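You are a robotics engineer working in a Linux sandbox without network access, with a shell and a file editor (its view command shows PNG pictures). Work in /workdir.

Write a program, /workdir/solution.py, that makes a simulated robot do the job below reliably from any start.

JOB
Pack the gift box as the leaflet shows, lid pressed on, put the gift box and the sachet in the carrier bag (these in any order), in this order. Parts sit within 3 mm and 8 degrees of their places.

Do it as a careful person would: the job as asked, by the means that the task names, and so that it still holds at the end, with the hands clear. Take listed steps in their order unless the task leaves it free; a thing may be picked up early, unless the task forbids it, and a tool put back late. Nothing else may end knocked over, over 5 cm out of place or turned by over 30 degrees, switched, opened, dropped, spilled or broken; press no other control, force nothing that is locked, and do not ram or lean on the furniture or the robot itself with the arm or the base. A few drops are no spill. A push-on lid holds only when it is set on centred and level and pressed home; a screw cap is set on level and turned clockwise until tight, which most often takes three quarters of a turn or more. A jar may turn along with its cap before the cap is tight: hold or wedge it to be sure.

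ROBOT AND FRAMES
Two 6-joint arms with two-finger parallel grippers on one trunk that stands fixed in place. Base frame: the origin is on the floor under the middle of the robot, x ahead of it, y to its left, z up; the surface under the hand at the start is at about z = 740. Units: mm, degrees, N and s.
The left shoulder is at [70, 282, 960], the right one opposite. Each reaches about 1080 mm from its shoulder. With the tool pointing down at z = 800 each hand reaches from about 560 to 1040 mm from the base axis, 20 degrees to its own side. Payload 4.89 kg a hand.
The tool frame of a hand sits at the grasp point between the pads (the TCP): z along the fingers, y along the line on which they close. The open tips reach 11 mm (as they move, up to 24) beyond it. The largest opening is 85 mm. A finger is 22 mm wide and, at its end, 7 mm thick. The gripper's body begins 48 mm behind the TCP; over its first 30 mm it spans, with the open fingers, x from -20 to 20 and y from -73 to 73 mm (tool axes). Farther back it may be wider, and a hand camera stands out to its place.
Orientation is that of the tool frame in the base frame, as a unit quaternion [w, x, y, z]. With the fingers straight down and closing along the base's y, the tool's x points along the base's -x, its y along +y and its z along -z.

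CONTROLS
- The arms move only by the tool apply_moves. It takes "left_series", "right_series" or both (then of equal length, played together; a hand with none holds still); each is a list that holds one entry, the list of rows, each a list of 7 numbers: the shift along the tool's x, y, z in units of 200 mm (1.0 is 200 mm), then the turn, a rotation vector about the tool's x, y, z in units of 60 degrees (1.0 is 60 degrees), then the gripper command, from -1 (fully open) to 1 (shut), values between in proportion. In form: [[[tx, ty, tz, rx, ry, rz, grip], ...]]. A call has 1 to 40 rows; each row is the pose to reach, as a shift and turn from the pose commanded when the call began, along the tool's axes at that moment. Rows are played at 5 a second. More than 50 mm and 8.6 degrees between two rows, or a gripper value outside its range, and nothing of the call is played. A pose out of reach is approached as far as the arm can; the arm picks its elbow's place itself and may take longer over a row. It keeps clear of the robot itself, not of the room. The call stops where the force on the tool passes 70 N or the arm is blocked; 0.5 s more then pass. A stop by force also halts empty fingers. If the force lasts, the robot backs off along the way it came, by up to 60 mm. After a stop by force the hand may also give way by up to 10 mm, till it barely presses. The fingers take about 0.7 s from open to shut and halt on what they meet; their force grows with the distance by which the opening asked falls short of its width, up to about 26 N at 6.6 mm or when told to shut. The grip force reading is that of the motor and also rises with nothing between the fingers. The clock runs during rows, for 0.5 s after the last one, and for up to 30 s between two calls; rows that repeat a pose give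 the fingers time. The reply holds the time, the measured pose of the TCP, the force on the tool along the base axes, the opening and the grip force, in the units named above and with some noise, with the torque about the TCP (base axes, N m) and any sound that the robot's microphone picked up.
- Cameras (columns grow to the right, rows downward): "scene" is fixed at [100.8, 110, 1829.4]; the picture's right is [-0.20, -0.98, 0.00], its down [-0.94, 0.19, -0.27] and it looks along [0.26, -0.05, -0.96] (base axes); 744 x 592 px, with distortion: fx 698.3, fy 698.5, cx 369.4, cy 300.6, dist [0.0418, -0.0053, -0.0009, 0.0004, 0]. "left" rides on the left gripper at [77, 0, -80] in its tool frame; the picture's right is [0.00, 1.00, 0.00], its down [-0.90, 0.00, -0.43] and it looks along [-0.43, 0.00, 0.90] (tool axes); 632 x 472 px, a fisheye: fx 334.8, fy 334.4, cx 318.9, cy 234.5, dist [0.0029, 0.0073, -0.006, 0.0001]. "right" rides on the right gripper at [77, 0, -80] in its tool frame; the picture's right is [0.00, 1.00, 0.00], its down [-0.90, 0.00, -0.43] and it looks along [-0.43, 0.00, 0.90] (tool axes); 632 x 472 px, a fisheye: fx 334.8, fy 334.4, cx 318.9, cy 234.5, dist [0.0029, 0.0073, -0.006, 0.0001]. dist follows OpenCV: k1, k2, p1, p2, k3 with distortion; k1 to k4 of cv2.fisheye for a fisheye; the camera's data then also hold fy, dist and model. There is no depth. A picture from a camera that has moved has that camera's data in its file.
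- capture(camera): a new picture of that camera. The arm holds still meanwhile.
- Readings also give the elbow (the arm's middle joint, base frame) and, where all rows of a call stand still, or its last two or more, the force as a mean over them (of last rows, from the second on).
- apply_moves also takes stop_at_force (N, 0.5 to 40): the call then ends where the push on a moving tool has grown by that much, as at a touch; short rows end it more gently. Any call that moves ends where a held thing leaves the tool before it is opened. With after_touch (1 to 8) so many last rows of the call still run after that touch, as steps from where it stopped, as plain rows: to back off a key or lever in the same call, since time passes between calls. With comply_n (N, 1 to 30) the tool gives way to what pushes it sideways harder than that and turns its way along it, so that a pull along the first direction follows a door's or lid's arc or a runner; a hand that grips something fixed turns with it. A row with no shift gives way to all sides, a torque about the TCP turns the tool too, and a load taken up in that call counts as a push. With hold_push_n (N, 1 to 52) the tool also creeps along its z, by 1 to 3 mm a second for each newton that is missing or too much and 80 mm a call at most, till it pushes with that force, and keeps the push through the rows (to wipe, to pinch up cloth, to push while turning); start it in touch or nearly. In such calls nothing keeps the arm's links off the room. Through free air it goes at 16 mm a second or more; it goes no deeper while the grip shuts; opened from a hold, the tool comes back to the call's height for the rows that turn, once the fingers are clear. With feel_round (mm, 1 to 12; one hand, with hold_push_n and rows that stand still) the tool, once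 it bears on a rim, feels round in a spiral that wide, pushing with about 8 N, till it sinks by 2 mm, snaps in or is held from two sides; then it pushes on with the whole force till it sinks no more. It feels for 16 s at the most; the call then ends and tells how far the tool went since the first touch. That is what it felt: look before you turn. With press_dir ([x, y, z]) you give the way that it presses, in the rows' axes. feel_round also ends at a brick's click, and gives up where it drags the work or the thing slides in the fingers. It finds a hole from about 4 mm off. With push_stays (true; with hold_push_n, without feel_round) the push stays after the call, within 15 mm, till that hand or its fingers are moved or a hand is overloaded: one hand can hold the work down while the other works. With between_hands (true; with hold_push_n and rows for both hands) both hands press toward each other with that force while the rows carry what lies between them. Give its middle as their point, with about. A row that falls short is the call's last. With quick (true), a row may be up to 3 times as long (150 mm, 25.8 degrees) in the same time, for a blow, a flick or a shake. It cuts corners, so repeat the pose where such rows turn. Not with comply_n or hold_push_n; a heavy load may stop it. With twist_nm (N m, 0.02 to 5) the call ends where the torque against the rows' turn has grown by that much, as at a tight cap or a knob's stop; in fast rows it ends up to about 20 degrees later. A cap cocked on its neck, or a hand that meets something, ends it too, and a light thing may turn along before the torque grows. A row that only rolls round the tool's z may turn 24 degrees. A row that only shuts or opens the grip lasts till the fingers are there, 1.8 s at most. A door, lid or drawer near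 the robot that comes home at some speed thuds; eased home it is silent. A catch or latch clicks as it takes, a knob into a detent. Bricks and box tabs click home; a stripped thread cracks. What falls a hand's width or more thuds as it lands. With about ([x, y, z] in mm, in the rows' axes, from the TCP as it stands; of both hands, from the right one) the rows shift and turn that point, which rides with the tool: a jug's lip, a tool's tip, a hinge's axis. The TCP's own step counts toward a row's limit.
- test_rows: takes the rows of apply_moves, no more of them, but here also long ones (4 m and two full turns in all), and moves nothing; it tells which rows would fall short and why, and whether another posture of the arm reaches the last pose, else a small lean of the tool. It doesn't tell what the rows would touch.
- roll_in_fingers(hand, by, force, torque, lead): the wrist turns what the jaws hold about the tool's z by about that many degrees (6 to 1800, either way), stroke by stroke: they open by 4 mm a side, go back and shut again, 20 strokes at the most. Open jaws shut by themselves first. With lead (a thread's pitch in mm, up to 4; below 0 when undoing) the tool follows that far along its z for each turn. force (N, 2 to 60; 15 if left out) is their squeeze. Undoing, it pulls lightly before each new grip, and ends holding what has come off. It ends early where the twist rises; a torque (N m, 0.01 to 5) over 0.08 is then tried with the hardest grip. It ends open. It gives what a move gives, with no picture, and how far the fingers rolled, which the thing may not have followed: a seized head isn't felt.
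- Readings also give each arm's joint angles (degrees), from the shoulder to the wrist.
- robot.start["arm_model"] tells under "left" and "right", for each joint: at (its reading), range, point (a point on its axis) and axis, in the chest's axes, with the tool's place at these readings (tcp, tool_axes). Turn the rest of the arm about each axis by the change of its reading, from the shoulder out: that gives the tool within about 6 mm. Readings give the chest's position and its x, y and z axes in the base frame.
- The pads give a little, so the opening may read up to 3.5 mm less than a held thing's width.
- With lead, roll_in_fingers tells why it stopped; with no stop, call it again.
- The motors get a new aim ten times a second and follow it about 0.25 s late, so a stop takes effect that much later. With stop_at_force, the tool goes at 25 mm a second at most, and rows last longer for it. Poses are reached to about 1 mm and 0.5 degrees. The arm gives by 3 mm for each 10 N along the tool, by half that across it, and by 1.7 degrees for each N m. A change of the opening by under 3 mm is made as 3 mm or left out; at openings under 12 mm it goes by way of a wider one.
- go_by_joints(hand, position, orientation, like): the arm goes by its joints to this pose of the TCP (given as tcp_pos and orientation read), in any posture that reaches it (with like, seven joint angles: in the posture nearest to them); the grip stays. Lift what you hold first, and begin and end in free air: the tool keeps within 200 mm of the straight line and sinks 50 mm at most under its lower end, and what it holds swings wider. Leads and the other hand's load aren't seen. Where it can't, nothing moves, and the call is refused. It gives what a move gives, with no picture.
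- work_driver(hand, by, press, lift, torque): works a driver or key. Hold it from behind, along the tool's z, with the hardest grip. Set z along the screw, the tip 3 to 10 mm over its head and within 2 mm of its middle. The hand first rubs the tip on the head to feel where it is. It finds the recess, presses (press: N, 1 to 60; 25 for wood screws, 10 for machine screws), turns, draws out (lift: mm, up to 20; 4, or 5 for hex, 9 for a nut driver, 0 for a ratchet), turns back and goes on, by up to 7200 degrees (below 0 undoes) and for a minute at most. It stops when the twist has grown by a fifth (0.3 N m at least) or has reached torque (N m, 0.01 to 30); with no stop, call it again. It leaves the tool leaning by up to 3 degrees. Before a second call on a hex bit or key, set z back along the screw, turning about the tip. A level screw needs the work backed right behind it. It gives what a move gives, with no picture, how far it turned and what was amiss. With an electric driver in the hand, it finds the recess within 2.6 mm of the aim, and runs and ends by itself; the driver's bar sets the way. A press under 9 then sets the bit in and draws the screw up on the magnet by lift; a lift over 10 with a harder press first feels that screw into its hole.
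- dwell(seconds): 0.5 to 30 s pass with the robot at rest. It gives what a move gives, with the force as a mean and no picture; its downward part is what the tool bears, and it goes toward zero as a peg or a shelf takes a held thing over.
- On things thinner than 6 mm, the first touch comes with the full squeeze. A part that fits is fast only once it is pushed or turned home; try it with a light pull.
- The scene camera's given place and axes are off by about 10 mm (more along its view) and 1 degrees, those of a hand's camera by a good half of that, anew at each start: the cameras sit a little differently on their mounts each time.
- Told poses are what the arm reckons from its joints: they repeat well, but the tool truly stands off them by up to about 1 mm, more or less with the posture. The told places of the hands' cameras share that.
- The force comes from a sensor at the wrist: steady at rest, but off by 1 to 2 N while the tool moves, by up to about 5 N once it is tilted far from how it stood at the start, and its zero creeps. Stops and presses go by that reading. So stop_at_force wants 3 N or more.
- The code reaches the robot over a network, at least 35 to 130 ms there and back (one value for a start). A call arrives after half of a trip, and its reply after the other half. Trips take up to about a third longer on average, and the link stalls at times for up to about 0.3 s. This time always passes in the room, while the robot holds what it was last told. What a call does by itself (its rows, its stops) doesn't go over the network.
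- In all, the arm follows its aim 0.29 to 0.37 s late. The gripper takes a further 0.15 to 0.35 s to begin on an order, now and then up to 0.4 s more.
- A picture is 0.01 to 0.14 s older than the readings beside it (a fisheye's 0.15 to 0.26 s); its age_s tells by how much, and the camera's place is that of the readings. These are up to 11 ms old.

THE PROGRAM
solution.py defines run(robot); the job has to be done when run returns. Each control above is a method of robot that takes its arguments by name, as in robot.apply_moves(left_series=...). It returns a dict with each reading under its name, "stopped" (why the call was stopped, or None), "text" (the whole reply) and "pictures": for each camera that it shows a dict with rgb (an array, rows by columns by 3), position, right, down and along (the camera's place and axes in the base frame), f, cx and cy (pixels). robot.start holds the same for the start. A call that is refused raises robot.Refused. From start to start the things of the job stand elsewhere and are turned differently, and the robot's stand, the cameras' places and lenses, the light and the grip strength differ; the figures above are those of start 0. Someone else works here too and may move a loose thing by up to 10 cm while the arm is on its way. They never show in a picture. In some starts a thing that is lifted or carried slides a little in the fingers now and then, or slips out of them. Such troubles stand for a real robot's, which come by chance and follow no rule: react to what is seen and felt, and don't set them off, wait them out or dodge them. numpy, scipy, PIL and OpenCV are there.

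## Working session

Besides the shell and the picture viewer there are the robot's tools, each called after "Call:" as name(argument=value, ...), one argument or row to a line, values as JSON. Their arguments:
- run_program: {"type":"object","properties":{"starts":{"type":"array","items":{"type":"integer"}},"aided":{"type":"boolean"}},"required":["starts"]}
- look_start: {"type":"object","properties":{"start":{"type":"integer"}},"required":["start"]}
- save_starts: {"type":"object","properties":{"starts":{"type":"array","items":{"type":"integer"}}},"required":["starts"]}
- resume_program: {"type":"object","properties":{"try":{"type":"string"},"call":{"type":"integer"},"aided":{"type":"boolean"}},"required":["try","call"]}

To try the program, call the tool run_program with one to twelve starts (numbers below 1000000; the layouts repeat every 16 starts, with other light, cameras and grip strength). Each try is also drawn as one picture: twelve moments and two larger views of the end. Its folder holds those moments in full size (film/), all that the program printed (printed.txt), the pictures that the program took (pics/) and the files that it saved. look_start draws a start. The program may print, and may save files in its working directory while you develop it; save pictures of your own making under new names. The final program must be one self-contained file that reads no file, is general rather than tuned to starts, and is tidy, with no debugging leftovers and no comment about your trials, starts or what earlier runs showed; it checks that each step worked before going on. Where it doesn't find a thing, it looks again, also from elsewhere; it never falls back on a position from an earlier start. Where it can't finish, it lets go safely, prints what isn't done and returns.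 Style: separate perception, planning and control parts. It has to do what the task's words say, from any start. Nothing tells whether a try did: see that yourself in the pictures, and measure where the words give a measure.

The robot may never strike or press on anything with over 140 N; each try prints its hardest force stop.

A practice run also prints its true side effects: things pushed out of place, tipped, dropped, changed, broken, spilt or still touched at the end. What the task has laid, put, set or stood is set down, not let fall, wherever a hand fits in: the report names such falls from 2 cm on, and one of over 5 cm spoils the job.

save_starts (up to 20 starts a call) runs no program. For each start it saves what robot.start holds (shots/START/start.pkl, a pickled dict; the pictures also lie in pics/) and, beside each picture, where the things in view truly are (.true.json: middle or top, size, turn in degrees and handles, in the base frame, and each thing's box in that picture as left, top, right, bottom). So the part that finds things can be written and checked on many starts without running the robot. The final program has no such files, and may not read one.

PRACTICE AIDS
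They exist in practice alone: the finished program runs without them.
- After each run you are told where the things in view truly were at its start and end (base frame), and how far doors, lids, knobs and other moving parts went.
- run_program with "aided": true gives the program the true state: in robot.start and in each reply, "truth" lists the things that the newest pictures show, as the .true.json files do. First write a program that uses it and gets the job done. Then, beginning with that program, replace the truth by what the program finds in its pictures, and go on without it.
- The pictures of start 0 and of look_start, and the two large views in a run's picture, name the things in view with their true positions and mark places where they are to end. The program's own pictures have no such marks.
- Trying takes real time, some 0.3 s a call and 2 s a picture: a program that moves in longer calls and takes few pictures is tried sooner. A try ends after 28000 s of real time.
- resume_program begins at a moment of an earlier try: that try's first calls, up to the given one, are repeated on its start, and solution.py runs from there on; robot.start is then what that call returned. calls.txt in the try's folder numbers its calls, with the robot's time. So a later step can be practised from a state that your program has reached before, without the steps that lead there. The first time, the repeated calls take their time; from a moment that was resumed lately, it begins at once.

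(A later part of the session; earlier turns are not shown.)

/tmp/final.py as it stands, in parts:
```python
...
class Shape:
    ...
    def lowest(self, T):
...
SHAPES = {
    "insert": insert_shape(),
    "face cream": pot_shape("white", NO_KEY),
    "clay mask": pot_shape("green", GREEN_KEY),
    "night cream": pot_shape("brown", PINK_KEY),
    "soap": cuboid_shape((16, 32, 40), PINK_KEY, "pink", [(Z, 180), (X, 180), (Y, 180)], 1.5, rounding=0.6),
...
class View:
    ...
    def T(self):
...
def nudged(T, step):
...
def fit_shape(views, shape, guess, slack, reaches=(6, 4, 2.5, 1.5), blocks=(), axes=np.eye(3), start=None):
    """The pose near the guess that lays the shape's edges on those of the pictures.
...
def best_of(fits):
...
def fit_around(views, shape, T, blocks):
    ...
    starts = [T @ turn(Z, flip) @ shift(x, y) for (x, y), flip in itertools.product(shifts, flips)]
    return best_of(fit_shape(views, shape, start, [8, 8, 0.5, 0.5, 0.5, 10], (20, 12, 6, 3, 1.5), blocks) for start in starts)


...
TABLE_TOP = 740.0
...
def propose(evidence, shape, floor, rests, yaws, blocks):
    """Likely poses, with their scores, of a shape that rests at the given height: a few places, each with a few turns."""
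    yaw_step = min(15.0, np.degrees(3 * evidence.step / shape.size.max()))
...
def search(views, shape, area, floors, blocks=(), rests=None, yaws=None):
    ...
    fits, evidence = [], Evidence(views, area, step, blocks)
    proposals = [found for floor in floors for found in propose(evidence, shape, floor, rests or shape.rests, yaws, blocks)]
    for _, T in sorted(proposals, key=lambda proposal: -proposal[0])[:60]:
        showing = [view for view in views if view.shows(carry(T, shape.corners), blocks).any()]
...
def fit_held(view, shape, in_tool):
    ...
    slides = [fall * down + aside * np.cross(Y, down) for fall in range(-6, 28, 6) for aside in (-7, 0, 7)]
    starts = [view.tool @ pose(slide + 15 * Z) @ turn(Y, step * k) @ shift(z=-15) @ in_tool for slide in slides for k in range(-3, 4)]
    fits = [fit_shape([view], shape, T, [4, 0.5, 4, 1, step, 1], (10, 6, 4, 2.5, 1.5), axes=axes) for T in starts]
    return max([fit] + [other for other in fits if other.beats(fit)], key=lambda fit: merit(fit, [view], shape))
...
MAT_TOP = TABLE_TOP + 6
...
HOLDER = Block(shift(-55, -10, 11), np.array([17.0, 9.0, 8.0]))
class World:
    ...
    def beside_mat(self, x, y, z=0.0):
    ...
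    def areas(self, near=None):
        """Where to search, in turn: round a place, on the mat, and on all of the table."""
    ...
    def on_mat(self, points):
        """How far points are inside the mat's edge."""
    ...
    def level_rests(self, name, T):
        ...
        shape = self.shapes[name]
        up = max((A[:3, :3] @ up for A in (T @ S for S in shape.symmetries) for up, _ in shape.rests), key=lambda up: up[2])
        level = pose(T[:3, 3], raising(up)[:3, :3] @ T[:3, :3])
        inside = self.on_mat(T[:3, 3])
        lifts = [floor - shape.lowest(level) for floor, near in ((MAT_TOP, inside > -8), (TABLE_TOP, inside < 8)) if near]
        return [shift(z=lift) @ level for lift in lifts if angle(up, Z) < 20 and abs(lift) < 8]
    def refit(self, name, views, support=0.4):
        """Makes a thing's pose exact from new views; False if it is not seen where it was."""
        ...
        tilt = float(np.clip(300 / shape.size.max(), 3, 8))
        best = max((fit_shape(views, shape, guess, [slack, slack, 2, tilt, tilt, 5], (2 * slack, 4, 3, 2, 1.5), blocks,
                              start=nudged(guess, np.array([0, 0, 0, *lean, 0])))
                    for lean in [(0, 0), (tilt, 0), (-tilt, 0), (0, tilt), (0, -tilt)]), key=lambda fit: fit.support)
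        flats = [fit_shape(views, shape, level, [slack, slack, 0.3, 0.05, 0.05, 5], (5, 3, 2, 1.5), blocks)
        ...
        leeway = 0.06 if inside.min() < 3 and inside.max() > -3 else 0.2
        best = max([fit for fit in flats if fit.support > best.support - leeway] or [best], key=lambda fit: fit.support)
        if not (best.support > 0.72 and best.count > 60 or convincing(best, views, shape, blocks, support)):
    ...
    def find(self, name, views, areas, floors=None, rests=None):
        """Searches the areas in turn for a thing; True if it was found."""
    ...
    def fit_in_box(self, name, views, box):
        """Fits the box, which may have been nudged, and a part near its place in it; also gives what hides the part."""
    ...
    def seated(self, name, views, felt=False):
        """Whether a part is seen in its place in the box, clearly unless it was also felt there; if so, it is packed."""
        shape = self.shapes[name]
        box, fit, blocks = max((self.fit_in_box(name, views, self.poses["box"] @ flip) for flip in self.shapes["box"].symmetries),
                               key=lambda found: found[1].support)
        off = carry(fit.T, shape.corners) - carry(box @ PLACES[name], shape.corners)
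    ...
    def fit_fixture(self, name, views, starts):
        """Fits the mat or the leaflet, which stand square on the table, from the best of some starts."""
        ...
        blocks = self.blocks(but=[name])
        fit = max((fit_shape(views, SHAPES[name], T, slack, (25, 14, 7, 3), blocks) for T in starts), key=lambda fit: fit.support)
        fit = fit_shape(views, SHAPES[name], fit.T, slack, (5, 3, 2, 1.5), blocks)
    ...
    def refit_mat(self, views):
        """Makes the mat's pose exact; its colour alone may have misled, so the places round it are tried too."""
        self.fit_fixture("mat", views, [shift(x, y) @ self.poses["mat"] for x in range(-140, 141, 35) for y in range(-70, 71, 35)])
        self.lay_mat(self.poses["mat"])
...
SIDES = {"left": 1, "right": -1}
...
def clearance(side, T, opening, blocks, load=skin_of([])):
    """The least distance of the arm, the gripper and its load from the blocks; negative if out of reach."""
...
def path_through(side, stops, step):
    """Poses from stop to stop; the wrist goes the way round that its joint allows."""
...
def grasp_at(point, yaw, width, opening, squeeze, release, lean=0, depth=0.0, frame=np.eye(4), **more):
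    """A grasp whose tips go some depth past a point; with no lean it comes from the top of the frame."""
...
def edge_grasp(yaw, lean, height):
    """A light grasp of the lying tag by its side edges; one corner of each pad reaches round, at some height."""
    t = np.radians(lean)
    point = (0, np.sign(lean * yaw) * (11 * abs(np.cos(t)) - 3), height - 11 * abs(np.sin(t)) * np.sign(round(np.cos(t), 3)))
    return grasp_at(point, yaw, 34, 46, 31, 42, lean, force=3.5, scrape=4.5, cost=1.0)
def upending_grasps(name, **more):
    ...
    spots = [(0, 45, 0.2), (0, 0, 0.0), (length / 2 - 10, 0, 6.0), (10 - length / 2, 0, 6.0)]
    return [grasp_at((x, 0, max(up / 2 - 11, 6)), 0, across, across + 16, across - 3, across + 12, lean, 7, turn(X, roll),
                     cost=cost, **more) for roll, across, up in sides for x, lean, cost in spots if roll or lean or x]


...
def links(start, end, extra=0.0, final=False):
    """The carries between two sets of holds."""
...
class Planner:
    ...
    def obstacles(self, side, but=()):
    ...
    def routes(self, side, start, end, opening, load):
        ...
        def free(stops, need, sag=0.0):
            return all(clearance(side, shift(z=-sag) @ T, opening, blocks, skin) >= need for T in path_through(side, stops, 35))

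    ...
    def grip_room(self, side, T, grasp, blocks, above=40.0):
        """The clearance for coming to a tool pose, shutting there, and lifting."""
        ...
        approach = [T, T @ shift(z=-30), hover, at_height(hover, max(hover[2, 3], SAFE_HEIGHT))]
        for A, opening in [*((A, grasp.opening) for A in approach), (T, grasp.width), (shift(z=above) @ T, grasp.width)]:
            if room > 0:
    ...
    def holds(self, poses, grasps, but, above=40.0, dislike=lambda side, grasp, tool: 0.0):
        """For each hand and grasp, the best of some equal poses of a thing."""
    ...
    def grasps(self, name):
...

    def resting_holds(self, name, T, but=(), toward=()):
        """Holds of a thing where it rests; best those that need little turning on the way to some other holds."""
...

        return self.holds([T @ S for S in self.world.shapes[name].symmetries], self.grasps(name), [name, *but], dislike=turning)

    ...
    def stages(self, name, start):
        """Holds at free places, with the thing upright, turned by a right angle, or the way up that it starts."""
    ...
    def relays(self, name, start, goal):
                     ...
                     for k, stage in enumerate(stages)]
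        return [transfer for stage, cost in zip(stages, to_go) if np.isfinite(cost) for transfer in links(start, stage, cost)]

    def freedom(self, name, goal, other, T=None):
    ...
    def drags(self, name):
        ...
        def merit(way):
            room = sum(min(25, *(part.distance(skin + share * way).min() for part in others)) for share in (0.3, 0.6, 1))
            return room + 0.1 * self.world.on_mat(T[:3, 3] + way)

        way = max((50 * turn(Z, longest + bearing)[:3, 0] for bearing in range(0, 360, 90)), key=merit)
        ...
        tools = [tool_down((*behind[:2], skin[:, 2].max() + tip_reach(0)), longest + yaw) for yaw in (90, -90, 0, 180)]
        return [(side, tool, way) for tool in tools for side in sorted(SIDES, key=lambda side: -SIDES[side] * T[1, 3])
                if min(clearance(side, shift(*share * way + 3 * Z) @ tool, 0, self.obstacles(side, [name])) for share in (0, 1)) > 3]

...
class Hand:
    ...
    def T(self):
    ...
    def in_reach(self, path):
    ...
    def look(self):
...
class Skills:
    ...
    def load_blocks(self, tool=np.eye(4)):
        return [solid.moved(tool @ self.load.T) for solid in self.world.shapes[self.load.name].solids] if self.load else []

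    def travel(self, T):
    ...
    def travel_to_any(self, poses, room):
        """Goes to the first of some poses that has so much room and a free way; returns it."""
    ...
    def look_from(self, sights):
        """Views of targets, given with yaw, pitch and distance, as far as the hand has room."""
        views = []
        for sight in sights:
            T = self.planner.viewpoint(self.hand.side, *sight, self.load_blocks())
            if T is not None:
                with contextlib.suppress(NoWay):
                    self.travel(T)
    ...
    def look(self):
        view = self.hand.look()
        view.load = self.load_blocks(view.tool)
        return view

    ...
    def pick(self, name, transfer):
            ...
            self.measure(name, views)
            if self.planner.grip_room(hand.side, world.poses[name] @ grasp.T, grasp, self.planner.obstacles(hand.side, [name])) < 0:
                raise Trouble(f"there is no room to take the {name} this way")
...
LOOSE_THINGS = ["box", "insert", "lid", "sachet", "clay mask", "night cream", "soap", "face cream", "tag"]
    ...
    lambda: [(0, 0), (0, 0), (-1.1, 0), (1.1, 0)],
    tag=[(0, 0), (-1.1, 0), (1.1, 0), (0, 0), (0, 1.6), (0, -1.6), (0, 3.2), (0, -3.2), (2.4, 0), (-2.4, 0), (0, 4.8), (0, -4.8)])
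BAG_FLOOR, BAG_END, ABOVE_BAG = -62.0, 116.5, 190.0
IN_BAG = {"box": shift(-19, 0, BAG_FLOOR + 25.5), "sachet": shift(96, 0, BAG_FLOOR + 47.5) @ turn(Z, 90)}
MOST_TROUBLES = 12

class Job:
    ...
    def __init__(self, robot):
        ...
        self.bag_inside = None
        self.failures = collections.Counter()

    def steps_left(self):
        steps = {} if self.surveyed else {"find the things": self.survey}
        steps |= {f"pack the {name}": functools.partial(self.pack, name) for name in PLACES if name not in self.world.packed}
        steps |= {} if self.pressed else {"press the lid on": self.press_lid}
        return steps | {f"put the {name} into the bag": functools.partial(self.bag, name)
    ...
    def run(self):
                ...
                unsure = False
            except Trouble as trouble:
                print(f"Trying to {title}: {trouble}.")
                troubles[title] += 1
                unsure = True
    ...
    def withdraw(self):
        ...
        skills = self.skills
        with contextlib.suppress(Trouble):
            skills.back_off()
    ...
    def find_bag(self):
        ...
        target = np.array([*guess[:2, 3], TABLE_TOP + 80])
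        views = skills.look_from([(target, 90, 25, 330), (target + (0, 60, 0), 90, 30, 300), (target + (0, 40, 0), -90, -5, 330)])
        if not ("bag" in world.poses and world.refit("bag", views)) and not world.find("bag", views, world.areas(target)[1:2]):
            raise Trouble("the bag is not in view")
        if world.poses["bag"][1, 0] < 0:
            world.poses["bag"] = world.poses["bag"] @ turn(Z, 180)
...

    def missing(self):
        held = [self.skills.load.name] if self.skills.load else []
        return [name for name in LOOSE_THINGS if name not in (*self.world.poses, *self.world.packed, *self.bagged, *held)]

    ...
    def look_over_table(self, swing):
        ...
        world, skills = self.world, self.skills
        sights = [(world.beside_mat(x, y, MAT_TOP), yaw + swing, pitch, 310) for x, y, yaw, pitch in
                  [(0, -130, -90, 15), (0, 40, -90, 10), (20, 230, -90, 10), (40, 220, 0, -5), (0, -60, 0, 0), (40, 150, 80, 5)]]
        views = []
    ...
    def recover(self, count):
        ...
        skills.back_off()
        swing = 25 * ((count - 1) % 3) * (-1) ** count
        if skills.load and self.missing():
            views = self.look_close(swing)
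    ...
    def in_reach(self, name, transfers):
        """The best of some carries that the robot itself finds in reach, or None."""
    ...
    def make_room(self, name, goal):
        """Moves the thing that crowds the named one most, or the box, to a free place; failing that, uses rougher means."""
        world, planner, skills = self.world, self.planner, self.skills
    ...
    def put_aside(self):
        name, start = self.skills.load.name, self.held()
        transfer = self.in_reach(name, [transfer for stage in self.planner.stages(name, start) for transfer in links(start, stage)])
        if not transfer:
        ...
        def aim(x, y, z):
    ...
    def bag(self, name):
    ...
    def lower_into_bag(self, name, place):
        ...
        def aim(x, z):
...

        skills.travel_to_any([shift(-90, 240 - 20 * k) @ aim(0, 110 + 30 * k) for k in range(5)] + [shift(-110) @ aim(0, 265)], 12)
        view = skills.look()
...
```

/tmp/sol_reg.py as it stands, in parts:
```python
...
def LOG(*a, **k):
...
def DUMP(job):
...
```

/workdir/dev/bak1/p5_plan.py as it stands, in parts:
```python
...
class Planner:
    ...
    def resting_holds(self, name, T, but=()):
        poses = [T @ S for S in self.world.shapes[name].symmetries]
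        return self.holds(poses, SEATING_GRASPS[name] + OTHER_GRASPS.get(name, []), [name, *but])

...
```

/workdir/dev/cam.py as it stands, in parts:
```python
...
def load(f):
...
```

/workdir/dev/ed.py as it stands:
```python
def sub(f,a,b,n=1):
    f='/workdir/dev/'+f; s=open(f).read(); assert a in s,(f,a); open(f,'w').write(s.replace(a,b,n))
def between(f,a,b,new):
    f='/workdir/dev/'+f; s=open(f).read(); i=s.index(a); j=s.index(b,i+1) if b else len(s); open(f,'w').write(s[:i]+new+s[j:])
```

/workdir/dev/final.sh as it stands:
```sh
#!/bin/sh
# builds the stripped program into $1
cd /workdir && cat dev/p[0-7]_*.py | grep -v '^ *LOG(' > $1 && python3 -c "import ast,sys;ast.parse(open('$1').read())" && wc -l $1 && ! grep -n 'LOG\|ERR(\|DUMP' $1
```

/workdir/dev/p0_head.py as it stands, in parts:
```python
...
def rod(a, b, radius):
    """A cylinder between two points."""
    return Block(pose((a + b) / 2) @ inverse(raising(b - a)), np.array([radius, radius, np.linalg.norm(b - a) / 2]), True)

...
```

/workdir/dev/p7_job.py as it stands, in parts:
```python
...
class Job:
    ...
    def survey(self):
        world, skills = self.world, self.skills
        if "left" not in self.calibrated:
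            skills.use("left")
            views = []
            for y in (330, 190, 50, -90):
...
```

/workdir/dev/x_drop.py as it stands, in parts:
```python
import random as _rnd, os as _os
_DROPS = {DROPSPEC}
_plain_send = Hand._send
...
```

```bash
cd /workdir; python3 - <<'E'
exec(open('/workdir/dev/ed.py').read())
sub('p0_head.py','''    return Block(pose((a + b) / 2) @ inverse(raising(b - a)), np.array([radius, radius, np.linalg.norm(b - a) / 2]), True)''',
'''    frame = pose((a + b) / 2) @ inverse(raising(b - a))
    return Block(frame, np.array([radius, radius, np.linalg.norm(b - a) / 2]), round=True)''')
sub('p2_view.py','''    return best_of(fit_shape(views, shape, start, [8, 8, 0.5, 0.5, 0.5, 10], (20, 12, 6, 3, 1.5), blocks) for start in starts)''',
'''    slack = [8, 8, 0.5, 0.5, 0.5, 10]
    return best_of(fit_shape(views, shape, start, slack, (20, 12, 6, 3, 1.5), blocks) for start in starts)''')
sub('p3_search.py','''"""Likely poses, with their scores, of a shape that rests at the given height: a few places, each with a few turns."""''',
'''"""Likely poses, with their scores, of a shape that rests at some height: a few places, each with a few turns."""''')
sub('p3_search.py','''    proposals = [found for floor in floors for found in propose(evidence, shape, floor, rests or shape.rests, yaws, blocks)]''',
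'''    proposals = [found for floor in floors
                 for found in propose(evidence, shape, floor, rests or shape.rests, yaws, blocks)]''')
sub('p3_search.py','''    starts = [view.tool @ pose(slide + 15 * Z) @ turn(Y, step * k) @ shift(z=-15) @ in_tool for slide in slides for k in range(-3, 4)]''',
'''    starts = [view.tool @ pose(slide + 15 * Z) @ turn(Y, step * k) @ shift(z=-15) @ in_tool
              for slide in slides for k in range(-3, 4)]''')
sub('p4_world.py','''        up = max((A[:3, :3] @ up for A in (T @ S for S in shape.symmetries) for up, _ in shape.rests), key=lambda up: up[2])''',
'''        up = max(((T @ S)[:3, :3] @ up for S in shape.symmetries for up, _ in shape.rests), key=lambda up: up[2])''')
sub('p4_world.py','''        lifts = [floor - shape.lowest(level) for floor, near in ((MAT_TOP, inside > -8), (TABLE_TOP, inside < 8)) if near]''',
'''        floors = [floor for floor, near in ((MAT_TOP, inside > -8), (TABLE_TOP, inside < 8)) if near]
        lifts = [floor - shape.lowest(level) for floor in floors]''')
sub('p4_world.py','''"""Whether a part is seen in its place in the box, clearly unless it was also felt there; if so, it is packed."""''',
'''"""Takes a part to be packed if it is seen in its place; it has to be seen clearly unless it was felt there."""''')
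sub('p4_world.py','''        box, fit, blocks = max((self.fit_in_box(name, views, self.poses["box"] @ flip) for flip in self.shapes["box"].symmetries),
                               key=lambda found: found[1].support)''',
'''        boxes = [self.poses["box"] @ flip for flip in self.shapes["box"].symmetries]
        box, fit, blocks = max((self.fit_in_box(name, views, box) for box in boxes), key=lambda found: found[1].support)''')
sub('p4_world.py','''        fit = max((fit_shape(views, SHAPES[name], T, slack, (25, 14, 7, 3), blocks) for T in starts), key=lambda fit: fit.support)''',
'''        fit = best_of(fit_shape(views, SHAPES[name], T, slack, (25, 14, 7, 3), blocks) for T in starts)''')
sub('p4_world.py','''        best = max((fit_shape(views, shape, guess, [slack, slack, 2, tilt, tilt, 5], (2 * slack, 4, 3, 2, 1.5), blocks,
                              start=nudged(guess, np.array([0, 0, 0, *lean, 0])))
                    for lean in [(0, 0), (tilt, 0), (-tilt, 0), (0, tilt), (0, -tilt)]), key=lambda fit: fit.support)''',
'''        best = best_of(fit_shape(views, shape, guess, [slack, slack, 2, tilt, tilt, 5], (8, 4, 3, 2, 1.5), blocks,
                                 start=nudged(guess, np.array([0, 0, 0, *lean, 0])))
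                       for lean in [(0, 0), (tilt, 0), (-tilt, 0), (0, tilt), (0, -tilt)])''')
sub('p4_world.py','''        best = max([fit for fit in flats if fit.support > best.support - leeway] or [best], key=lambda fit: fit.support)''',
'''        best = best_of([fit for fit in flats if fit.support > best.support - leeway] or [best])''')
sub('p4_world.py','''        self.fit_fixture("mat", views, [shift(x, y) @ self.poses["mat"] for x in range(-140, 141, 35) for y in range(-70, 71, 35)])''',
'''        starts = [shift(x, y) @ self.poses["mat"] for x in range(-140, 141, 35) for y in range(-70, 71, 35)]
        self.fit_fixture("mat", views, starts)''')
sub('p5_plan.py','''    t = np.radians(lean)
    point = (0, np.sign(lean * yaw) * (11 * abs(np.cos(t)) - 3), height - 11 * abs(np.sin(t)) * np.sign(round(np.cos(t), 3)))''',
'''    sine, cosine = np.sin(np.radians(lean)), np.cos(np.radians(lean))
    point = (0, np.sign(lean * yaw) * (11 * abs(cosine) - 3), height - 11 * abs(sine) * np.sign(round(cosine, 3)))''')
sub('p5_plan.py','''    return [grasp_at((x, 0, max(up / 2 - 11, 6)), 0, across, across + 16, across - 3, across + 12, lean, 7, turn(X, roll),
                     cost=cost, **more) for roll, across, up in sides for x, lean, cost in spots if roll or lean or x]''',
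'''    return [grasp_at((x, 0, max(up / 2 - 11, 6)), 0, across, across + 16, across - 3, across + 12, lean, 7,
                     frame=turn(X, roll), cost=cost, **more)
            for roll, across, up in sides for x, lean, cost in spots if roll or lean or x]''')
sub('p5_plan.py','''            return all(clearance(side, shift(z=-sag) @ T, opening, blocks, skin) >= need for T in path_through(side, stops, 35))''',
'''            path = path_through(side, stops, 35)
            return all(clearance(side, shift(z=-sag) @ T, opening, blocks, skin) >= need for T in path)''')
sub('p5_plan.py','''        for A, opening in [*((A, grasp.opening) for A in approach), (T, grasp.width), (shift(z=above) @ T, grasp.width)]:''',
'''        lifting = [T, shift(z=above) @ T]
        for A, opening in [(A, grasp.opening) for A in approach] + [(A, grasp.width) for A in lifting]:''')
sub('p5_plan.py','''        return self.holds([T @ S for S in self.world.shapes[name].symmetries], self.grasps(name), [name, *but], dislike=turning)''',
'''        poses = [T @ S for S in self.world.shapes[name].symmetries]
        return self.holds(poses, self.grasps(name), [name], dislike=turning)''')
sub('p5_plan.py','''    def resting_holds(self, name, T, but=(), toward=()):''','''    def resting_holds(self, name, T, toward=()):''')
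sub('p5_plan.py','''        return [transfer for stage, cost in zip(stages, to_go) if np.isfinite(cost) for transfer in links(start, stage, cost)]''',
'''        return [transfer for stage, cost in zip(stages, to_go) if np.isfinite(cost)
                for transfer in links(start, stage, cost)]''')
sub('p5_plan.py','''            room = sum(min(25, *(part.distance(skin + share * way).min() for part in others)) for share in (0.3, 0.6, 1))
            return room + 0.1 * self.world.on_mat(T[:3, 3] + way)
''','''            rooms = [min(part.distance(skin + share * way).min() for part in others) for share in (0.3, 0.6, 1)]
            return np.minimum(rooms, 25).sum() + 0.1 * self.world.on_mat(T[:3, 3] + way)

        def free(side, tool):
            blocks = self.obstacles(side, [name])
            return all(clearance(side, shift(*share * way + 3 * Z) @ tool, 0, blocks) > 3 for share in (0, 1))
''')
sub('p5_plan.py','''        return [(side, tool, way) for tool in tools for side in sorted(SIDES, key=lambda side: -SIDES[side] * T[1, 3])
                if min(clearance(side, shift(*share * way + 3 * Z) @ tool, 0, self.obstacles(side, [name])) for share in (0, 1)) > 3]''',
'''        sides = sorted(SIDES, key=lambda side: -SIDES[side] * T[1, 3])
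        return [(side, tool, way) for tool in tools for side in sides if free(side, tool)]''')
sub('p6_control.py','''        return [solid.moved(tool @ self.load.T) for solid in self.world.shapes[self.load.name].solids] if self.load else []''',
'''        load = self.load
        return [solid.moved(tool @ load.T) for solid in self.world.shapes[load.name].solids] if load else []''')
sub('p6_control.py','''            if self.planner.grip_room(hand.side, world.poses[name] @ grasp.T, grasp, self.planner.obstacles(hand.side, [name])) < 0:''',
'''            blocks = self.planner.obstacles(hand.side, [name])
            if self.planner.grip_room(hand.side, world.poses[name] @ grasp.T, grasp, blocks) < 0:''')
sub('p7_job.py','''    tag=[(0, 0), (-1.1, 0), (1.1, 0), (0, 0), (0, 1.6), (0, -1.6), (0, 3.2), (0, -3.2), (2.4, 0), (-2.4, 0), (0, 4.8), (0, -4.8)])''',
'''    tag=[(0, 0), (-1.1, 0), (1.1, 0), (0, 0), (0, 1.6), (0, -1.6), (0, 3.2), (0, -3.2), (2.4, 0), (-2.4, 0),
         (0, 4.8), (0, -4.8)])''')
sub('p7_job.py','''        steps |= {f"pack the {name}": functools.partial(self.pack, name) for name in PLACES if name not in self.world.packed}''',
'''        steps |= {f"pack the {name}": functools.partial(self.pack, name)
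                  for name in PLACES if name not in self.world.packed}''')
sub('p7_job.py','''        return [name for name in LOOSE_THINGS if name not in (*self.world.poses, *self.world.packed, *self.bagged, *held)]''',
'''        known = (*self.world.poses, *self.world.packed, *self.bagged, *held)
        return [name for name in LOOSE_THINGS if name not in known]''')
sub('p7_job.py','''        sights = [(world.beside_mat(x, y, MAT_TOP), yaw + swing, pitch, 310) for x, y, yaw, pitch in
                  [(0, -130, -90, 15), (0, 40, -90, 10), (20, 230, -90, 10), (40, 220, 0, -5), (0, -60, 0, 0), (40, 150, 80, 5)]]''',
'''        sights = [(world.beside_mat(x, y, MAT_TOP), yaw + swing, pitch, 310) for x, y, yaw, pitch in TABLE_SIGHTS]''')
sub('p7_job.py','''MOST_TROUBLES = 12''','''# Views of the whole table: the spot looked at, from the mat's middle, and the hand's yaw and pitch.
TABLE_SIGHTS = [(0, -130, -90, 15), (0, 40, -90, 10), (20, 230, -90, 10), (40, 220, 0, -5), (0, -60, 0, 0),
                (40, 150, 80, 5)]
# Each new look for something comes from another side, by so many degrees.
SWINGS = (0, 25, -50, 0, -25, 50)
MOST_TROUBLES = 12''')
sub('p7_job.py','''"""Moves the thing that crowds the named one most, or the box, to a free place; failing that, uses rougher means."""''',
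'''"""Moves what crowds the named thing most, or the box, to a free place; failing that, uses rougher means."""''')
sub('p7_job.py','''        transfer = self.in_reach(name, [transfer for stage in self.planner.stages(name, start) for transfer in links(start, stage)])''',
'''        stages = self.planner.stages(name, start)
        transfer = self.in_reach(name, [transfer for stage in stages for transfer in links(start, stage)])''')
sub('p7_job.py','''        skills.travel_to_any([shift(-90, 240 - 20 * k) @ aim(0, 110 + 30 * k) for k in range(5)] + [shift(-110) @ aim(0, 265)], 12)''',
'''        lookouts = [shift(-90, 240 - 20 * k) @ aim(0, 110 + 30 * k) for k in range(5)] + [shift(-110) @ aim(0, 265)]
        skills.travel_to_any(lookouts, 12)''')
# look again from elsewhere
sub('p7_job.py','''        self.failures = collections.Counter()
''','''        self.failures = collections.Counter()
        self.first_swings = itertools.cycle(SWINGS)
''')
sub('p7_job.py','''            views = []
            for y in (330, 190, 50, -90):
                skills.travel(tool_down((360, y, 1000), -90, 15))
                views.append(skills.look())
''','''            views, swing = [], next(self.first_swings)
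            for y in (330, 190, 50, -90):
                skills.travel(tool_down((360, y, 1000 + abs(swing)), -90 + swing / 2, 15))
                views.append(skills.look())
''')
sub('p7_job.py','''        swing = 25 * ((count - 1) % 3) * (-1) ** count
''','''        swing = SWINGS[(count - 1) % len(SWINGS)]
''')
between('p7_job.py','''        views = skills.look_from([(target, 90, 25, 330)''','''        if world.poses["bag"][1, 0] < 0:''','''        views = skills.look_from([(target + (0, aside, 0), *sight) for aside, *sight in BAG_SIGHTS])
        if not ("bag" in world.poses and world.refit("bag", views) or world.find("bag", views, world.areas(target)[1:2])):
            self.seek_bag(views)
''')
sub('p7_job.py','''    def missing(self):''','''    def seek_bag(self, views):
        """Looks along all of the table for the bag."""
        world = self.world
        sights = [(world.beside_mat(0, y, TABLE_TOP + 80), yaw, 15, 380) for y in (-520, -340, -100) for yaw in (45, 0)]
        if not world.find("bag", views + self.skills.look_from(sights), world.areas()[-1:]):
            raise Trouble("the bag is not in view")

    def missing(self):''')
sub('p7_job.py','''# Each new look for''','''# Views of the bag: how far to its left the hand looks, its yaw and pitch, and the distance. The last one looks into it.
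BAG_SIGHTS = [(0, 90, 25, 330), (60, 90, 30, 300), (40, -90, -5, 330)]
# Each new look for''')
sub('p7_job.py','''        if not ("bag" in world.poses and world.refit("bag", views) or world.find("bag", views, world.areas(target)[1:2])):
            self.seek_bag(views)
''','''        stayed = "bag" in world.poses and world.refit("bag", views)
        if not (stayed or world.find("bag", views, world.areas(target)[1:2])):
            self.seek_bag(views)
''')
sub('p7_job.py','''            except Trouble as trouble:
                print(f"Trying to {title}: {trouble}.")
                LOG("TROUBLE", trouble, DUMP(self))''','''            except SETBACKS as trouble:
                print(f"Trying to {title}: {trouble}.")
                LOG("TROUBLE", trouble, DUMP(self), "" if isinstance(trouble, Trouble) else "CRASH " + __import__("traceback").format_exc())''')
sub('p7_job.py','''contextlib.suppress(Trouble)''','''contextlib.suppress(*SETBACKS)''',3)
sub('p7_job.py','''MOST_TROUBLES = 12''','''# A fit or a plan that has nothing to go on ends in one of the latter two.
SETBACKS = (Trouble, ValueError, LookupError)
MOST_TROUBLES = 12''')
E
grep -n "resting_holds(" dev/p*.py | cut -c1-150; sh dev/final.sh /tmp/final.py; awk 'length>120' /tmp/final.py; sed -n 1,80p dev/p7_job.py
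```

```text
dev/p5_plan.py:315:    def resting_holds(self, name, T, toward=()):
dev/p5_plan.py:368:        return [self.resting_holds(name, T) for up, period in rests
dev/p5_plan.py:389:            start = self.resting_holds(name, known[name])
dev/p5_plan.py:400:                start = self.resting_holds(other, poses[other])
dev/p7_job.py:247:            start = self.held() if skills.load else self.planner.resting_holds(name, world.where(name), toward=ends)
dev/p7_job.py:293:        stuck = perched or not planner.resting_holds(name, world.poses[name])
2394 /tmp/final.py


# ======================================================================================
# The job
# ======================================================================================

LOOSE_THINGS = ["box", "insert", "lid", "sachet", "clay mask", "night cream", "soap", "face cream", "tag"]
# How far a part sinks from the first rim that it could meet, and how far short of its place it may be felt to stop.
SINKING = collections.defaultdict(lambda: (24.0, 8.0), insert=(14.0, 2.5), lid=(34.0, 4.5))
# Where a part is aimed at, try after try, along and across the box.
AIMS = collections.defaultdict(
    lambda: [(0, 0), (0, 0), (-1.1, 0), (1.1, 0)],
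    tag=[(0, 0), (-1.1, 0), (1.1, 0), (0, 0), (0, 1.6), (0, -1.6), (0, 3.2), (0, -3.2), (2.4, 0), (-2.4, 0),
         (0, 4.8), (0, -4.8)])
BAG_FLOOR, BAG_END, ABOVE_BAG = -62.0, 116.5, 190.0
IN_BAG = {"box": shift(-19, 0, BAG_FLOOR + 25.5), "sachet": shift(96, 0, BAG_FLOOR + 47.5) @ turn(Z, 90)}
# Views of the whole table: the spot looked at, from the mat's middle, and the hand's yaw and pitch.
TABLE_SIGHTS = [(0, -130, -90, 15), (0, 40, -90, 10), (20, 230, -90, 10), (40, 220, 0, -5), (0, -60, 0, 0),
                (40, 150, 80, 5)]
# Views of the bag: how far to its left the hand looks, its yaw and pitch, and the distance. The last one looks into it.
BAG_SIGHTS = [(0, 90, 25, 330), (60, 90, 30, 300), (40, -90, -5, 330)]
# Each new look for something comes from another side, by so many degrees.
SWINGS = (0, 25, -50, 0, -25, 50)
# A fit or a plan that has nothing to go on ends in one of the latter two.
SETBACKS = (Trouble, ValueError, LookupError)
MOST_TROUBLES = 12


class Job:
    """The steps of the job in their order; each is checked, and tried again after trouble."""

    def __init__(self, robot):
        self.world = World()
        self.skills = Skills(robot, self.world)
        self.planner = self.skills.planner
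        self.calibrated, self.doubted, self.bagged = set(), set(), {}
        self.surveyed = self.pressed = False
        self.bag_inside = None
        self.failures = collections.Counter()
        self.first_swings = itertools.cycle(SWINGS)

    def steps_left(self):
        steps = {} if self.surveyed else {"find the things": self.survey}
        steps |= {f"pack the {name}": functools.partial(self.pack, name)
                  for name in PLACES if name not in self.world.packed}
        steps |= {} if self.pressed else {"press the lid on": self.press_lid}
        return steps | {f"put the {name} into the bag": functools.partial(self.bag, name)
                        for name in IN_BAG if name not in self.bagged}

    def run(self):
        troubles, unsure = collections.Counter(), False
        self.skills.leave_start()
        while self.steps_left():
            title, step = next(iter(self.steps_left().items()))
            if troubles[title] >= MOST_TROUBLES:
                break
            try:
                LOG("=====", title, troubles[title], "recover" * unsure)
                if unsure:
                    self.recover(troubles[title])
                else:
                    step()
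                unsure = False
            except SETBACKS as trouble:
                print(f"Trying to {title}: {trouble}.")
                LOG("TROUBLE", trouble, DUMP(self), "" if isinstance(trouble, Trouble) else "CRASH " + __import__("traceback").format_exc())
                troubles[title] += 1
                unsure = True
        self.withdraw()
        print("Not done: " + ", ".join(self.steps_left()) if self.steps_left() else "The job is done.")

    def withdraw(self):
        """Puts down what is still held and takes the hands clear."""
        skills = self.skills
        with contextlib.suppress(*SETBACKS):
            skills.back_off()
            if skills.load:
                self.put_aside()
        with contextlib.suppress(*SETBACKS):
            if skills.load:
```

```bash
cd /workdir; python3 - <<'E'
exec(open('/workdir/dev/ed.py').read())
sub('p7_job.py','''        self.skills.leave_start()
        while''','''        while''')
sub('p7_job.py','''        if "left" not in self.calibrated:
            skills.use("left")
''','''        if "left" not in self.calibrated:
            skills.leave_start()
''')
E
sed -n '/def survey/,/def calibrate/p' dev/p7_job.py
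cat > /tmp/xs.py <<'E'
_once = {"mat": 1, "bag": 1}
_fm, _ff = World.find_mat, World.find
def _find_mat(self, views):
    if _once["mat"]:
        _once["mat"] -= 1
        raise Trouble("the mat is not in view")
    return _fm(self, views)
def _find(self, name, *a, **k):
    if name == "bag" and _once["bag"]:
        _once["bag"] -= 1
        return False
    return _ff(self, name, *a, **k)
World.find_mat, World.find = _find_mat, _find
E
sed 's/DROPSPEC/"soap": [1, 15, 80, 1], "tag": [1, 15, 80, 1]/' dev/x_drop.py > /tmp/xd.py; cat dev/p[0-7]_*.py /tmp/xs.py /tmp/xd.py dev/dbg.py > solution.py; python3 -c "import ast;ast.parse(open('solution.py').read())"; cat /tmp/reg.txt | cut -c1-4 | sort | uniq -c
```

```text
    def survey(self):
        world, skills = self.world, self.skills
        if "left" not in self.calibrated:
            skills.leave_start()
            views, swing = [], next(self.first_swings)
            for y in (330, 190, 50, -90):
                skills.travel(tool_down((360, y, 1000 + abs(swing)), -90 + swing / 2, 15))
                views.append(skills.look())
            balance_colours(skills.hand.camera, views, [(250, 600), (-100, 350)])
            world.find_mat(views)
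            for name in ("box", "insert"):
                if not world.find(name, views, world.areas()):
                    raise Trouble(f"the {name} is not in view")
            self.calibrate("left", views)
            world.refit_mat(views)
            self.find_leaflet()
            self.look_over_table(0)
        self.calibrate("right")
        self.find_bag()
        self.surveyed = True
        if self.missing():
            self.look_over_table(25)

    def calibrate(self, side, views=()):
      4 SEAT
      8 ok  
```

Call:
run_program(
  starts=[148,150,151,152,153,154],
  aided=true,
)

```text
start 148: the program ran to its end; ended at 996 s after 542 calls; force stops 0; side effects: none; picture: runs/032_start148/film.png
truly, at the start (base frame, mm): gift box middle [542.0, -48.0, 755.0], turned -90.0 degrees; black box insert middle [457.0, -72.0, 758.0], turned 82.0 degrees; mini face cream pot middle [323.0, 246.0, 763.0], turned 156.0 degrees; mini clay mask pot middle [554.0, 89.0, 766.0], turned 160.0 degrees; mini night cream pot middle [484.0, 159.0, 766.0], turned -98.0 degrees; pink guest soap middle [475.0, 44.0, 766.0], turned 117.0 degrees; small thank-you tag middle [457.0, 97.0, 766.0], turned -90.0 degrees; gold box lid middle [336.0, -126.0, 766.0], turned 82.0 degrees; carrier bag middle [481.0, -372.0, 802.0]; sachet middle [512.0, 254.0, 794.0], turned 148.0 degrees
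truly, at the end (base frame, mm): gold box lid middle [482.0, -390.0, 770.0], turned 91.0 degrees; carrier bag middle [483.0, -372.0, 802.0]; sachet middle [483.0, -278.0, 788.0], turned -179.0 degrees; red tape gun middle [490.0, 677.0, 769.0], turned 10.0 degrees
truly, parts that move: white carton right bottom flap turns from 90 (shut) to 0 (open) degrees: -0 at the start, -0 to -0 on the way, -0 at the end; white carton back bottom flap turns from 90 (shut) to 0 (open) degrees: 0 at the start, 0 to 0 on the way, 0 at the end; white carton right wall turns from 90 (shut) to 0 (open) degrees: 2 at the start, 2 to 2 on the way, 2 at the end
Trying to find the things: the mat is not in view.
Trying to pack the face cream: what the hand held has slipped out.
Trying to pack the soap: what the hand held has slipped out.
Trying to pack the tag: what the hand held has slipped out.
The job is done.

start 150: the program ran to its end; ended at 1398 s after 749 calls; force stops 0; side effects: none; picture: runs/032_start150/film.png
truly, at the start (base frame, mm): gift box middle [535.0, 2.0, 755.0], turned -92.0 degrees; black box insert middle [455.0, 5.0, 758.0], turned -92.0 degrees; mini face cream pot middle [325.0, 274.0, 763.0], turned 98.0 degrees; mini clay mask pot middle [340.0, 153.0, 766.0], turned -61.0 degrees; mini night cream pot middle [520.0, 154.0, 766.0], turned -68.0 degrees; pink guest soap middle [397.0, 135.0, 766.0], turned 41.0 degrees; small thank-you tag middle [455.0, 150.0, 766.0], turned -92.0 degrees; gold box lid middle [372.0, 8.0, 767.0], turned -92.0 degrees; carrier bag middle [481.0, -322.0, 802.0]; sachet middle [518.0, 340.0, 794.0], turned -119.0 degrees; lip balm leaflet middle [689.0, 75.0, 1480.0], turned -90.0 degrees
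truly, at the end (base frame, mm): gold box lid middle [482.0, -340.0, 771.0], turned 91.0 degrees; carrier bag middle [483.0, -322.0, 802.0]; sachet middle [483.0, -225.0, 788.0], turned 0.0 degrees; red tape gun middle [490.0, 727.0, 769.0], turned 10.0 degrees
truly, parts that move: white carton right bottom flap turns from 90 (shut) to 0 (open) degrees: -0 at the start, -0 to -0 on the way, -0 at the end
Trying to find the things: the mat is not in view.
Trying to pack the face cream: what the hand held has slipped out.
Trying to pack the face cream: what the hand held has slipped out.
Trying to pack the night cream: what the hand held has slipped out.
Trying to pack the soap: what the hand held has slipped out.
Trying to pack the tag: what the hand held has slipped out.
Trying to put the sachet into the bag: what the hand held has slipped out.
The job is done.

start 151: the program ran to its end; ended at 1273 s after 654 calls; force stops 0; side effects: none; picture: runs/032_start151/film.png
truly, at the start (base frame, mm): gift box middle [533.0, 9.0, 755.0], turned 95.0 degrees; black box insert middle [465.0, -40.0, 758.0], turned -88.0 degrees; mini face cream pot middle [457.0, 285.0, 766.0], turned -119.0 degrees; mini clay mask pot middle [316.0, 257.0, 763.0], turned -148.0 degrees; mini night cream pot middle [385.0, 323.0, 763.0], turned 9.0 degrees; pink guest soap middle [350.0, 193.0, 766.0], turned -149.0 degrees; small thank-you tag middle [455.0, 104.0, 766.0], turned -88.0 degrees; gold box lid middle [365.0, -77.0, 767.0], turned 110.0 degrees; carrier bag middle [481.0, -372.0, 802.0]; sachet middle [574.0, 310.0, 794.0], turned -175.0 degrees; lip balm leaflet middle [689.0, 25.0, 1480.0], turned -90.0 degrees; travel set leaflet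 middle [794.0, 25.0, 1480.0], turned -90.0 degrees
truly, at the end (base frame, mm): gift box middle [482.0, -392.0, 749.0], turned -90.0 degrees; gold box lid middle [482.0, -392.0, 770.0], turned 90.0 degrees; carrier bag middle [483.0, -373.0, 802.0]; sachet middle [484.0, -280.0, 788.0], turned 0.0 degrees; red tape gun middle [490.0, 677.0, 769.0], turned 10.0 degrees
truly, parts that move: white carton right bottom flap turns from 90 (shut) to 0 (open) degrees: -0 at the start, -0 to -0 on the way, -0 at the end; white carton back bottom flap turns from 90 (shut) to 0 (open) degrees: 0 at the start, 0 to 0 on the way, 0 at the end; white carton right wall turns from 90 (shut) to 0 (open) degrees: 2 at the start, 2 to 2 on the way, 2 at the end
Trying to find the things: the mat is not in view.
Trying to pack the night cream: what the hand held has slipped out.
Trying to pack the soap: what the hand held has slipped out.
Trying to pack the tag: what the hand held has slipped out.
Trying to pack the tag: the fingers met something on their way round the tag.
The job is done.

start 152: the program ran to its end; ended at 1308 s after 653 calls; force stops 0; side effects: none; picture: runs/032_start152/film.png
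truly, at the start (base frame, mm): gift box middle [547.0, 95.0, 755.0], turned 94.0 degrees; black box insert middle [464.0, 61.0, 758.0], turned 90.0 degrees; mini face cream pot middle [399.0, 307.0, 766.0], turned 40.0 degrees; mini clay mask pot middle [311.0, 336.0, 764.0], turned -170.0 degrees; mini night cream pot middle [551.0, 413.0, 763.0], turned -132.0 degrees; pink guest soap middle [580.0, 334.0, 766.0], turned -168.0 degrees; small thank-you tag middle [448.0, 189.0, 766.0], turned -88.0 degrees; gold box lid middle [374.0, 41.0, 767.0], turned -88.0 degrees; carrier bag middle [481.0, -272.0, 802.0]; sachet middle [578.0, 273.0, 794.0], turned -177.0 degrees; lip balm leaflet middle [689.0, 125.0, 1480.0], turned -90.0 degrees; gift box leaflet middle [717.0, 28.0, 873.0], turned -90.0 degrees
truly, at the end (base frame, mm): gift box middle [461.0, 60.0, 755.0], turned 90.0 degrees; black box insert middle [461.0, 59.0, 762.0], turned 90.0 degrees; mini face cream pot middle [461.0, -8.0, 770.0], turned 12.0 degrees; mini clay mask pot middle [460.0, 35.0, 770.0], turned 144.0 degrees; mini night cream pot middle [460.0, 77.0, 770.0], turned 173.0 degrees; pink guest soap middle [461.0, 113.0, 770.0], turned 90.0 degrees; small thank-you tag middle [475.0, 203.0, 747.0], turned -164.0 degrees; gold box lid middle [374.0, 41.0, 767.0], turned -88.0 degrees; carrier bag middle [481.0, -272.0, 802.0]; sachet middle [578.0, 273.0, 794.0], turned -177.0 degrees; red tape gun middle [490.0, 777.0, 769.0], turned 10.0 degrees
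Trying to find the things: the mat is not in view.
Trying to pack the insert: the insert is not where it was.
Trying to pack the soap: what the hand held has slipped out.
Trying to pack the tag: what the hand held has slipped out.
Trying to pack the tag: there is no way to slide the tag clear.
Trying to pack the tag: there is no way to slide the tag clear.
Trying to pack the tag: there is no way to slide the tag clear.
Trying to pack the tag: there is no way to slide the tag clear.
Trying to pack the tag: there is no way to slide the tag clear.
Trying to pack the tag: there is no way to slide the tag clear.
Trying to pack the tag: there is no way to slide the tag clear.
Trying to pack the tag: there is no way to slide the tag clear.
Trying to pack the tag: there is no way to slide the tag clear.
Trying to pack the tag: there is no way to slide the tag clear.
Trying to pack the tag: there is no way to slide the tag clear.
Not done: pack the tag, pack the lid, press the lid on, put the box into the bag, put the sachet into the bag

start 153: the program ran to its end; ended at 1104 s after 589 calls; force stops 0; side effects: none; picture: runs/032_start153/film.png
truly, at the start (base frame, mm): gift box middle [400.0, 122.0, 755.0], turned -178.0 degrees; black box insert middle [357.0, -16.0, 758.0], turned -95.0 degrees; mini face cream pot middle [389.0, 284.0, 766.0], turned -162.0 degrees; mini clay mask pot middle [259.0, 146.0, 766.0], turned 116.0 degrees; mini night cream pot middle [512.0, 357.0, 760.0], turned -75.0 degrees; pink guest soap middle [201.0, 301.0, 748.0], turned 85.0 degrees; small thank-you tag middle [350.0, 208.0, 766.0], turned -91.0 degrees; gold box lid middle [248.0, -1.0, 767.0], turned -91.0 degrees; carrier bag middle [381.0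, -272.0, 802.0]; sachet middle [414.0, 383.0, 794.0], turned -33.0 degrees; lip balm leaflet middle [589.0, 125.0, 1480.0], turned -90.0 degrees; gift box leaflet middle [619.0, 67.0, 873.0], turned -90.0 degrees
truly, at the end (base frame, mm): gift box middle [383.0, -290.0, 749.0], turned 90.0 degrees; gold box lid middle [383.0, -290.0, 771.0], turned -90.0 degrees; carrier bag middle [383.0, -273.0, 802.0]; sachet middle [382.0, -177.0, 788.0], turned 0.0 degrees; red tape gun middle [390.0, 777.0, 769.0], turned 10.0 degrees
Trying to find the things: the mat is not in view.
Trying to pack the soap: what the hand held has slipped out.
Trying to pack the tag: what the hand held has slipped out.
Trying to pack the tag: the tag is not seen in its place.
The job is done.

start 154: the program ran to its end; ended at 1031 s after 560 calls; force stops 0; side effects: none; picture: runs/032_start154/film.png
truly, at the start (base frame, mm): gift box middle [571.0, -15.0, 755.0], turned -90.0 degrees; black box insert middle [450.0, 19.0, 758.0], turned 95.0 degrees; mini face cream pot middle [535.0, 150.0, 766.0], turned 97.0 degrees; mini clay mask pot middle [633.0, 228.0, 757.0], turned -93.0 degrees; mini night cream pot middle [528.0, 377.0, 763.0], turned -163.0 degrees; pink guest soap middle [488.0, 275.0, 766.0], turned 168.0 degrees; small thank-you tag middle [455.0, 156.0, 766.0], turned -91.0 degrees; gold box lid middle [374.0, 13.0, 767.0], turned -91.0 degrees; carrier bag middle [481.0, -322.0, 802.0]; sachet middle [365.0, 388.0, 787.0], turned 178.0 degrees; lip balm leaflet middle [689.0, 75.0, 1480.0], turned -90.0 degrees
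truly, at the end (base frame, mm): gift box middle [481.0, -341.0, 749.0], turned -90.0 degrees; gold box lid middle [481.0, -341.0, 770.0], turned -90.0 degrees; carrier bag middle [482.0, -322.0, 802.0]; sachet middle [481.0, -228.0, 788.0], turned 0.0 degrees; red tape gun middle [490.0, 727.0, 769.0], turned 10.0 degrees
truly, parts that move: white carton right bottom flap turns from 90 (shut) to 0 (open) degrees: -0 at the start, -0 to -0 on the way, -0 at the end
Trying to find the things: the mat is not in view.
Trying to pack the clay mask: the clay mask is not where it was.
Trying to pack the soap: what the hand held has slipped out.
Trying to pack the tag: what the hand held has slipped out.
The job is done.
```

```bash
cd /workdir; cat /tmp/reg.txt | cut -c1-4 | sort | uniq -c; grep -v "^ok\|^SEAT" /tmp/reg.txt; grep -n "TROUBLE\|DROP\|transfers\|TRUTH" runs/032_start152/log.txt | cut -c1-170 | tail -42 | head -24; grep "tag refit" runs/032_start152/log.txt | tail -3; cat > /tmp/q.py <<'E'
exec(open('/workdir/dev/t_dump.py').read())
import glob
d='/workdir/runs/032_start152'
f=sorted(glob.glob(d+'/w*.pkl'))[-1]
w,pl,dd=load_world(f)
for n,T in w.poses.items(): print(n,T[:3,3].round(1),round(heading(T[:3,0])),T[:3,2].round(2),T[:3,1].round(2))
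print('holder',HOLDER.moved(w.poses['mat']).T[:3,3], HOLDER.half)
why(w,pl,'tag')
N=near(d,int(f[-7:-4])-40,int(f[-7:-4]))
print(N)
E
python3 /tmp/q.py
```

```text
      8 SEAT
     85 ok  
615:box transfers 0 []
616:TROUBLE there is no way to slide the tag clear w464.pkl 
639:tag transfers 0 []
640:tag transfers 0 []
641:box transfers 0 []
642:TROUBLE there is no way to slide the tag clear w484.pkl 
665:tag transfers 0 []
666:tag transfers 0 []
667:box transfers 0 []
668:TROUBLE there is no way to slide the tag clear w503.pkl 
689:tag transfers 0 []
690:tag transfers 0 []
691:box transfers 0 []
692:TROUBLE there is no way to slide the tag clear w521.pkl 
714:tag transfers 0 []
715:tag transfers 0 []
716:box transfers 0 []
717:TROUBLE there is no way to slide the tag clear w540.pkl 
738:tag transfers 0 []
739:tag transfers 0 []
740:box transfers 0 []
741:TROUBLE there is no way to slide the tag clear w558.pkl 
763:tag transfers 0 []
764:tag transfers 0 []
tag refit 5 [np.float64(0.95), np.float64(0.9)] 441 col 0.99 moved [ 0.27 -0.3   0.04] err [-1.2 -0.5  0.2] tilt 90.0
tag refit 6 [np.float64(0.95), np.float64(0.83)] 558 col 0.97 moved [-0.19  0.25 -0.13] err [-1.4 -0.2  0.1] tilt 90.0
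tag refit 6 [np.float64(0.96), np.float64(0.87)] 570 col 0.97 moved [ 0.1  -0.23  0.09] err [-1.3 -0.5  0.2] tilt 90.0
mat [459.8 134.1 743. ] -88 [-0. -0.  1.] [1.   0.03 0.  ]
leaflet [696.3  28.5 875.4] -90 [-0.87  0.    0.5 ] [ 0.5  -0.    0.87]
lid [372.2  41.4 766.5] 92 [0. 0. 1.] [-1.   -0.03  0.  ]
sachet [576.9 271.6 793.6] -177 [0. 0. 1.] [ 0.05 -1.    0.  ]
bag [ 479.5 -270.8  802.4] 90 [ 0. -0.  1.] [-1. -0.  0.]
tag [473.7 202.5 747.2] -164 [-0.27  0.96 -0.  ] [-0.  0.  1.]
box [458.8  58.4 755.2] 90 [ 0. -0.  1.] [-1. -0.  0.]
holder [448.06 188.74 754.  ] [17.  9.  8.]
left 3 w34 lean 55 yaw -74 roll -102 room -7.2
left 4 w34 lean 45 yaw -74 roll -92 room -2.3
left 7 w34 lean 30 yaw -74 roll -78 room -7.1
left 9 w34 lean 0 yaw -74 roll -63 room -6.3
left 11 w34 lean 30 yaw -74 roll -47 room -7.3
left 5 w34 lean 55 yaw 106 roll 78 room -0.7
left 6 w34 lean 45 yaw 106 roll 88 room -2.3
left 8 w34 lean 30 yaw 106 roll 102 room -7.1
left 10 w34 lean 0 yaw 106 roll 117 room -6.3
left 12 w34 lean 30 yaw 106 roll 133 room -7.3
right 3 w34 lean 55 yaw -74 noarm
right 4 w34 lean 45 yaw -74 roll 142 room -2.3
right 7 w34 lean 30 yaw -74 roll 132 room -7.1
right 9 w34 lean 0 yaw -74 roll 120 room -6.3
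right 11 w34 lean 30 yaw -74 roll 114 room -7.3
right 5 w34 lean 55 yaw 106 noarm
right 6 w34 lean 45 yaw 106 roll -38 room -2.3
right 8 w34 lean 30 yaw 106 roll -48 room -7.1
right 10 w34 lean 0 yaw 106 roll -60 room -6.3
right 12 w34 lean 30 yaw 106 roll -66 room -7.3
[611, 614, 617, 620, 623, 626, 629, 632, 636, 639, 642, 645, 648, 651]
```

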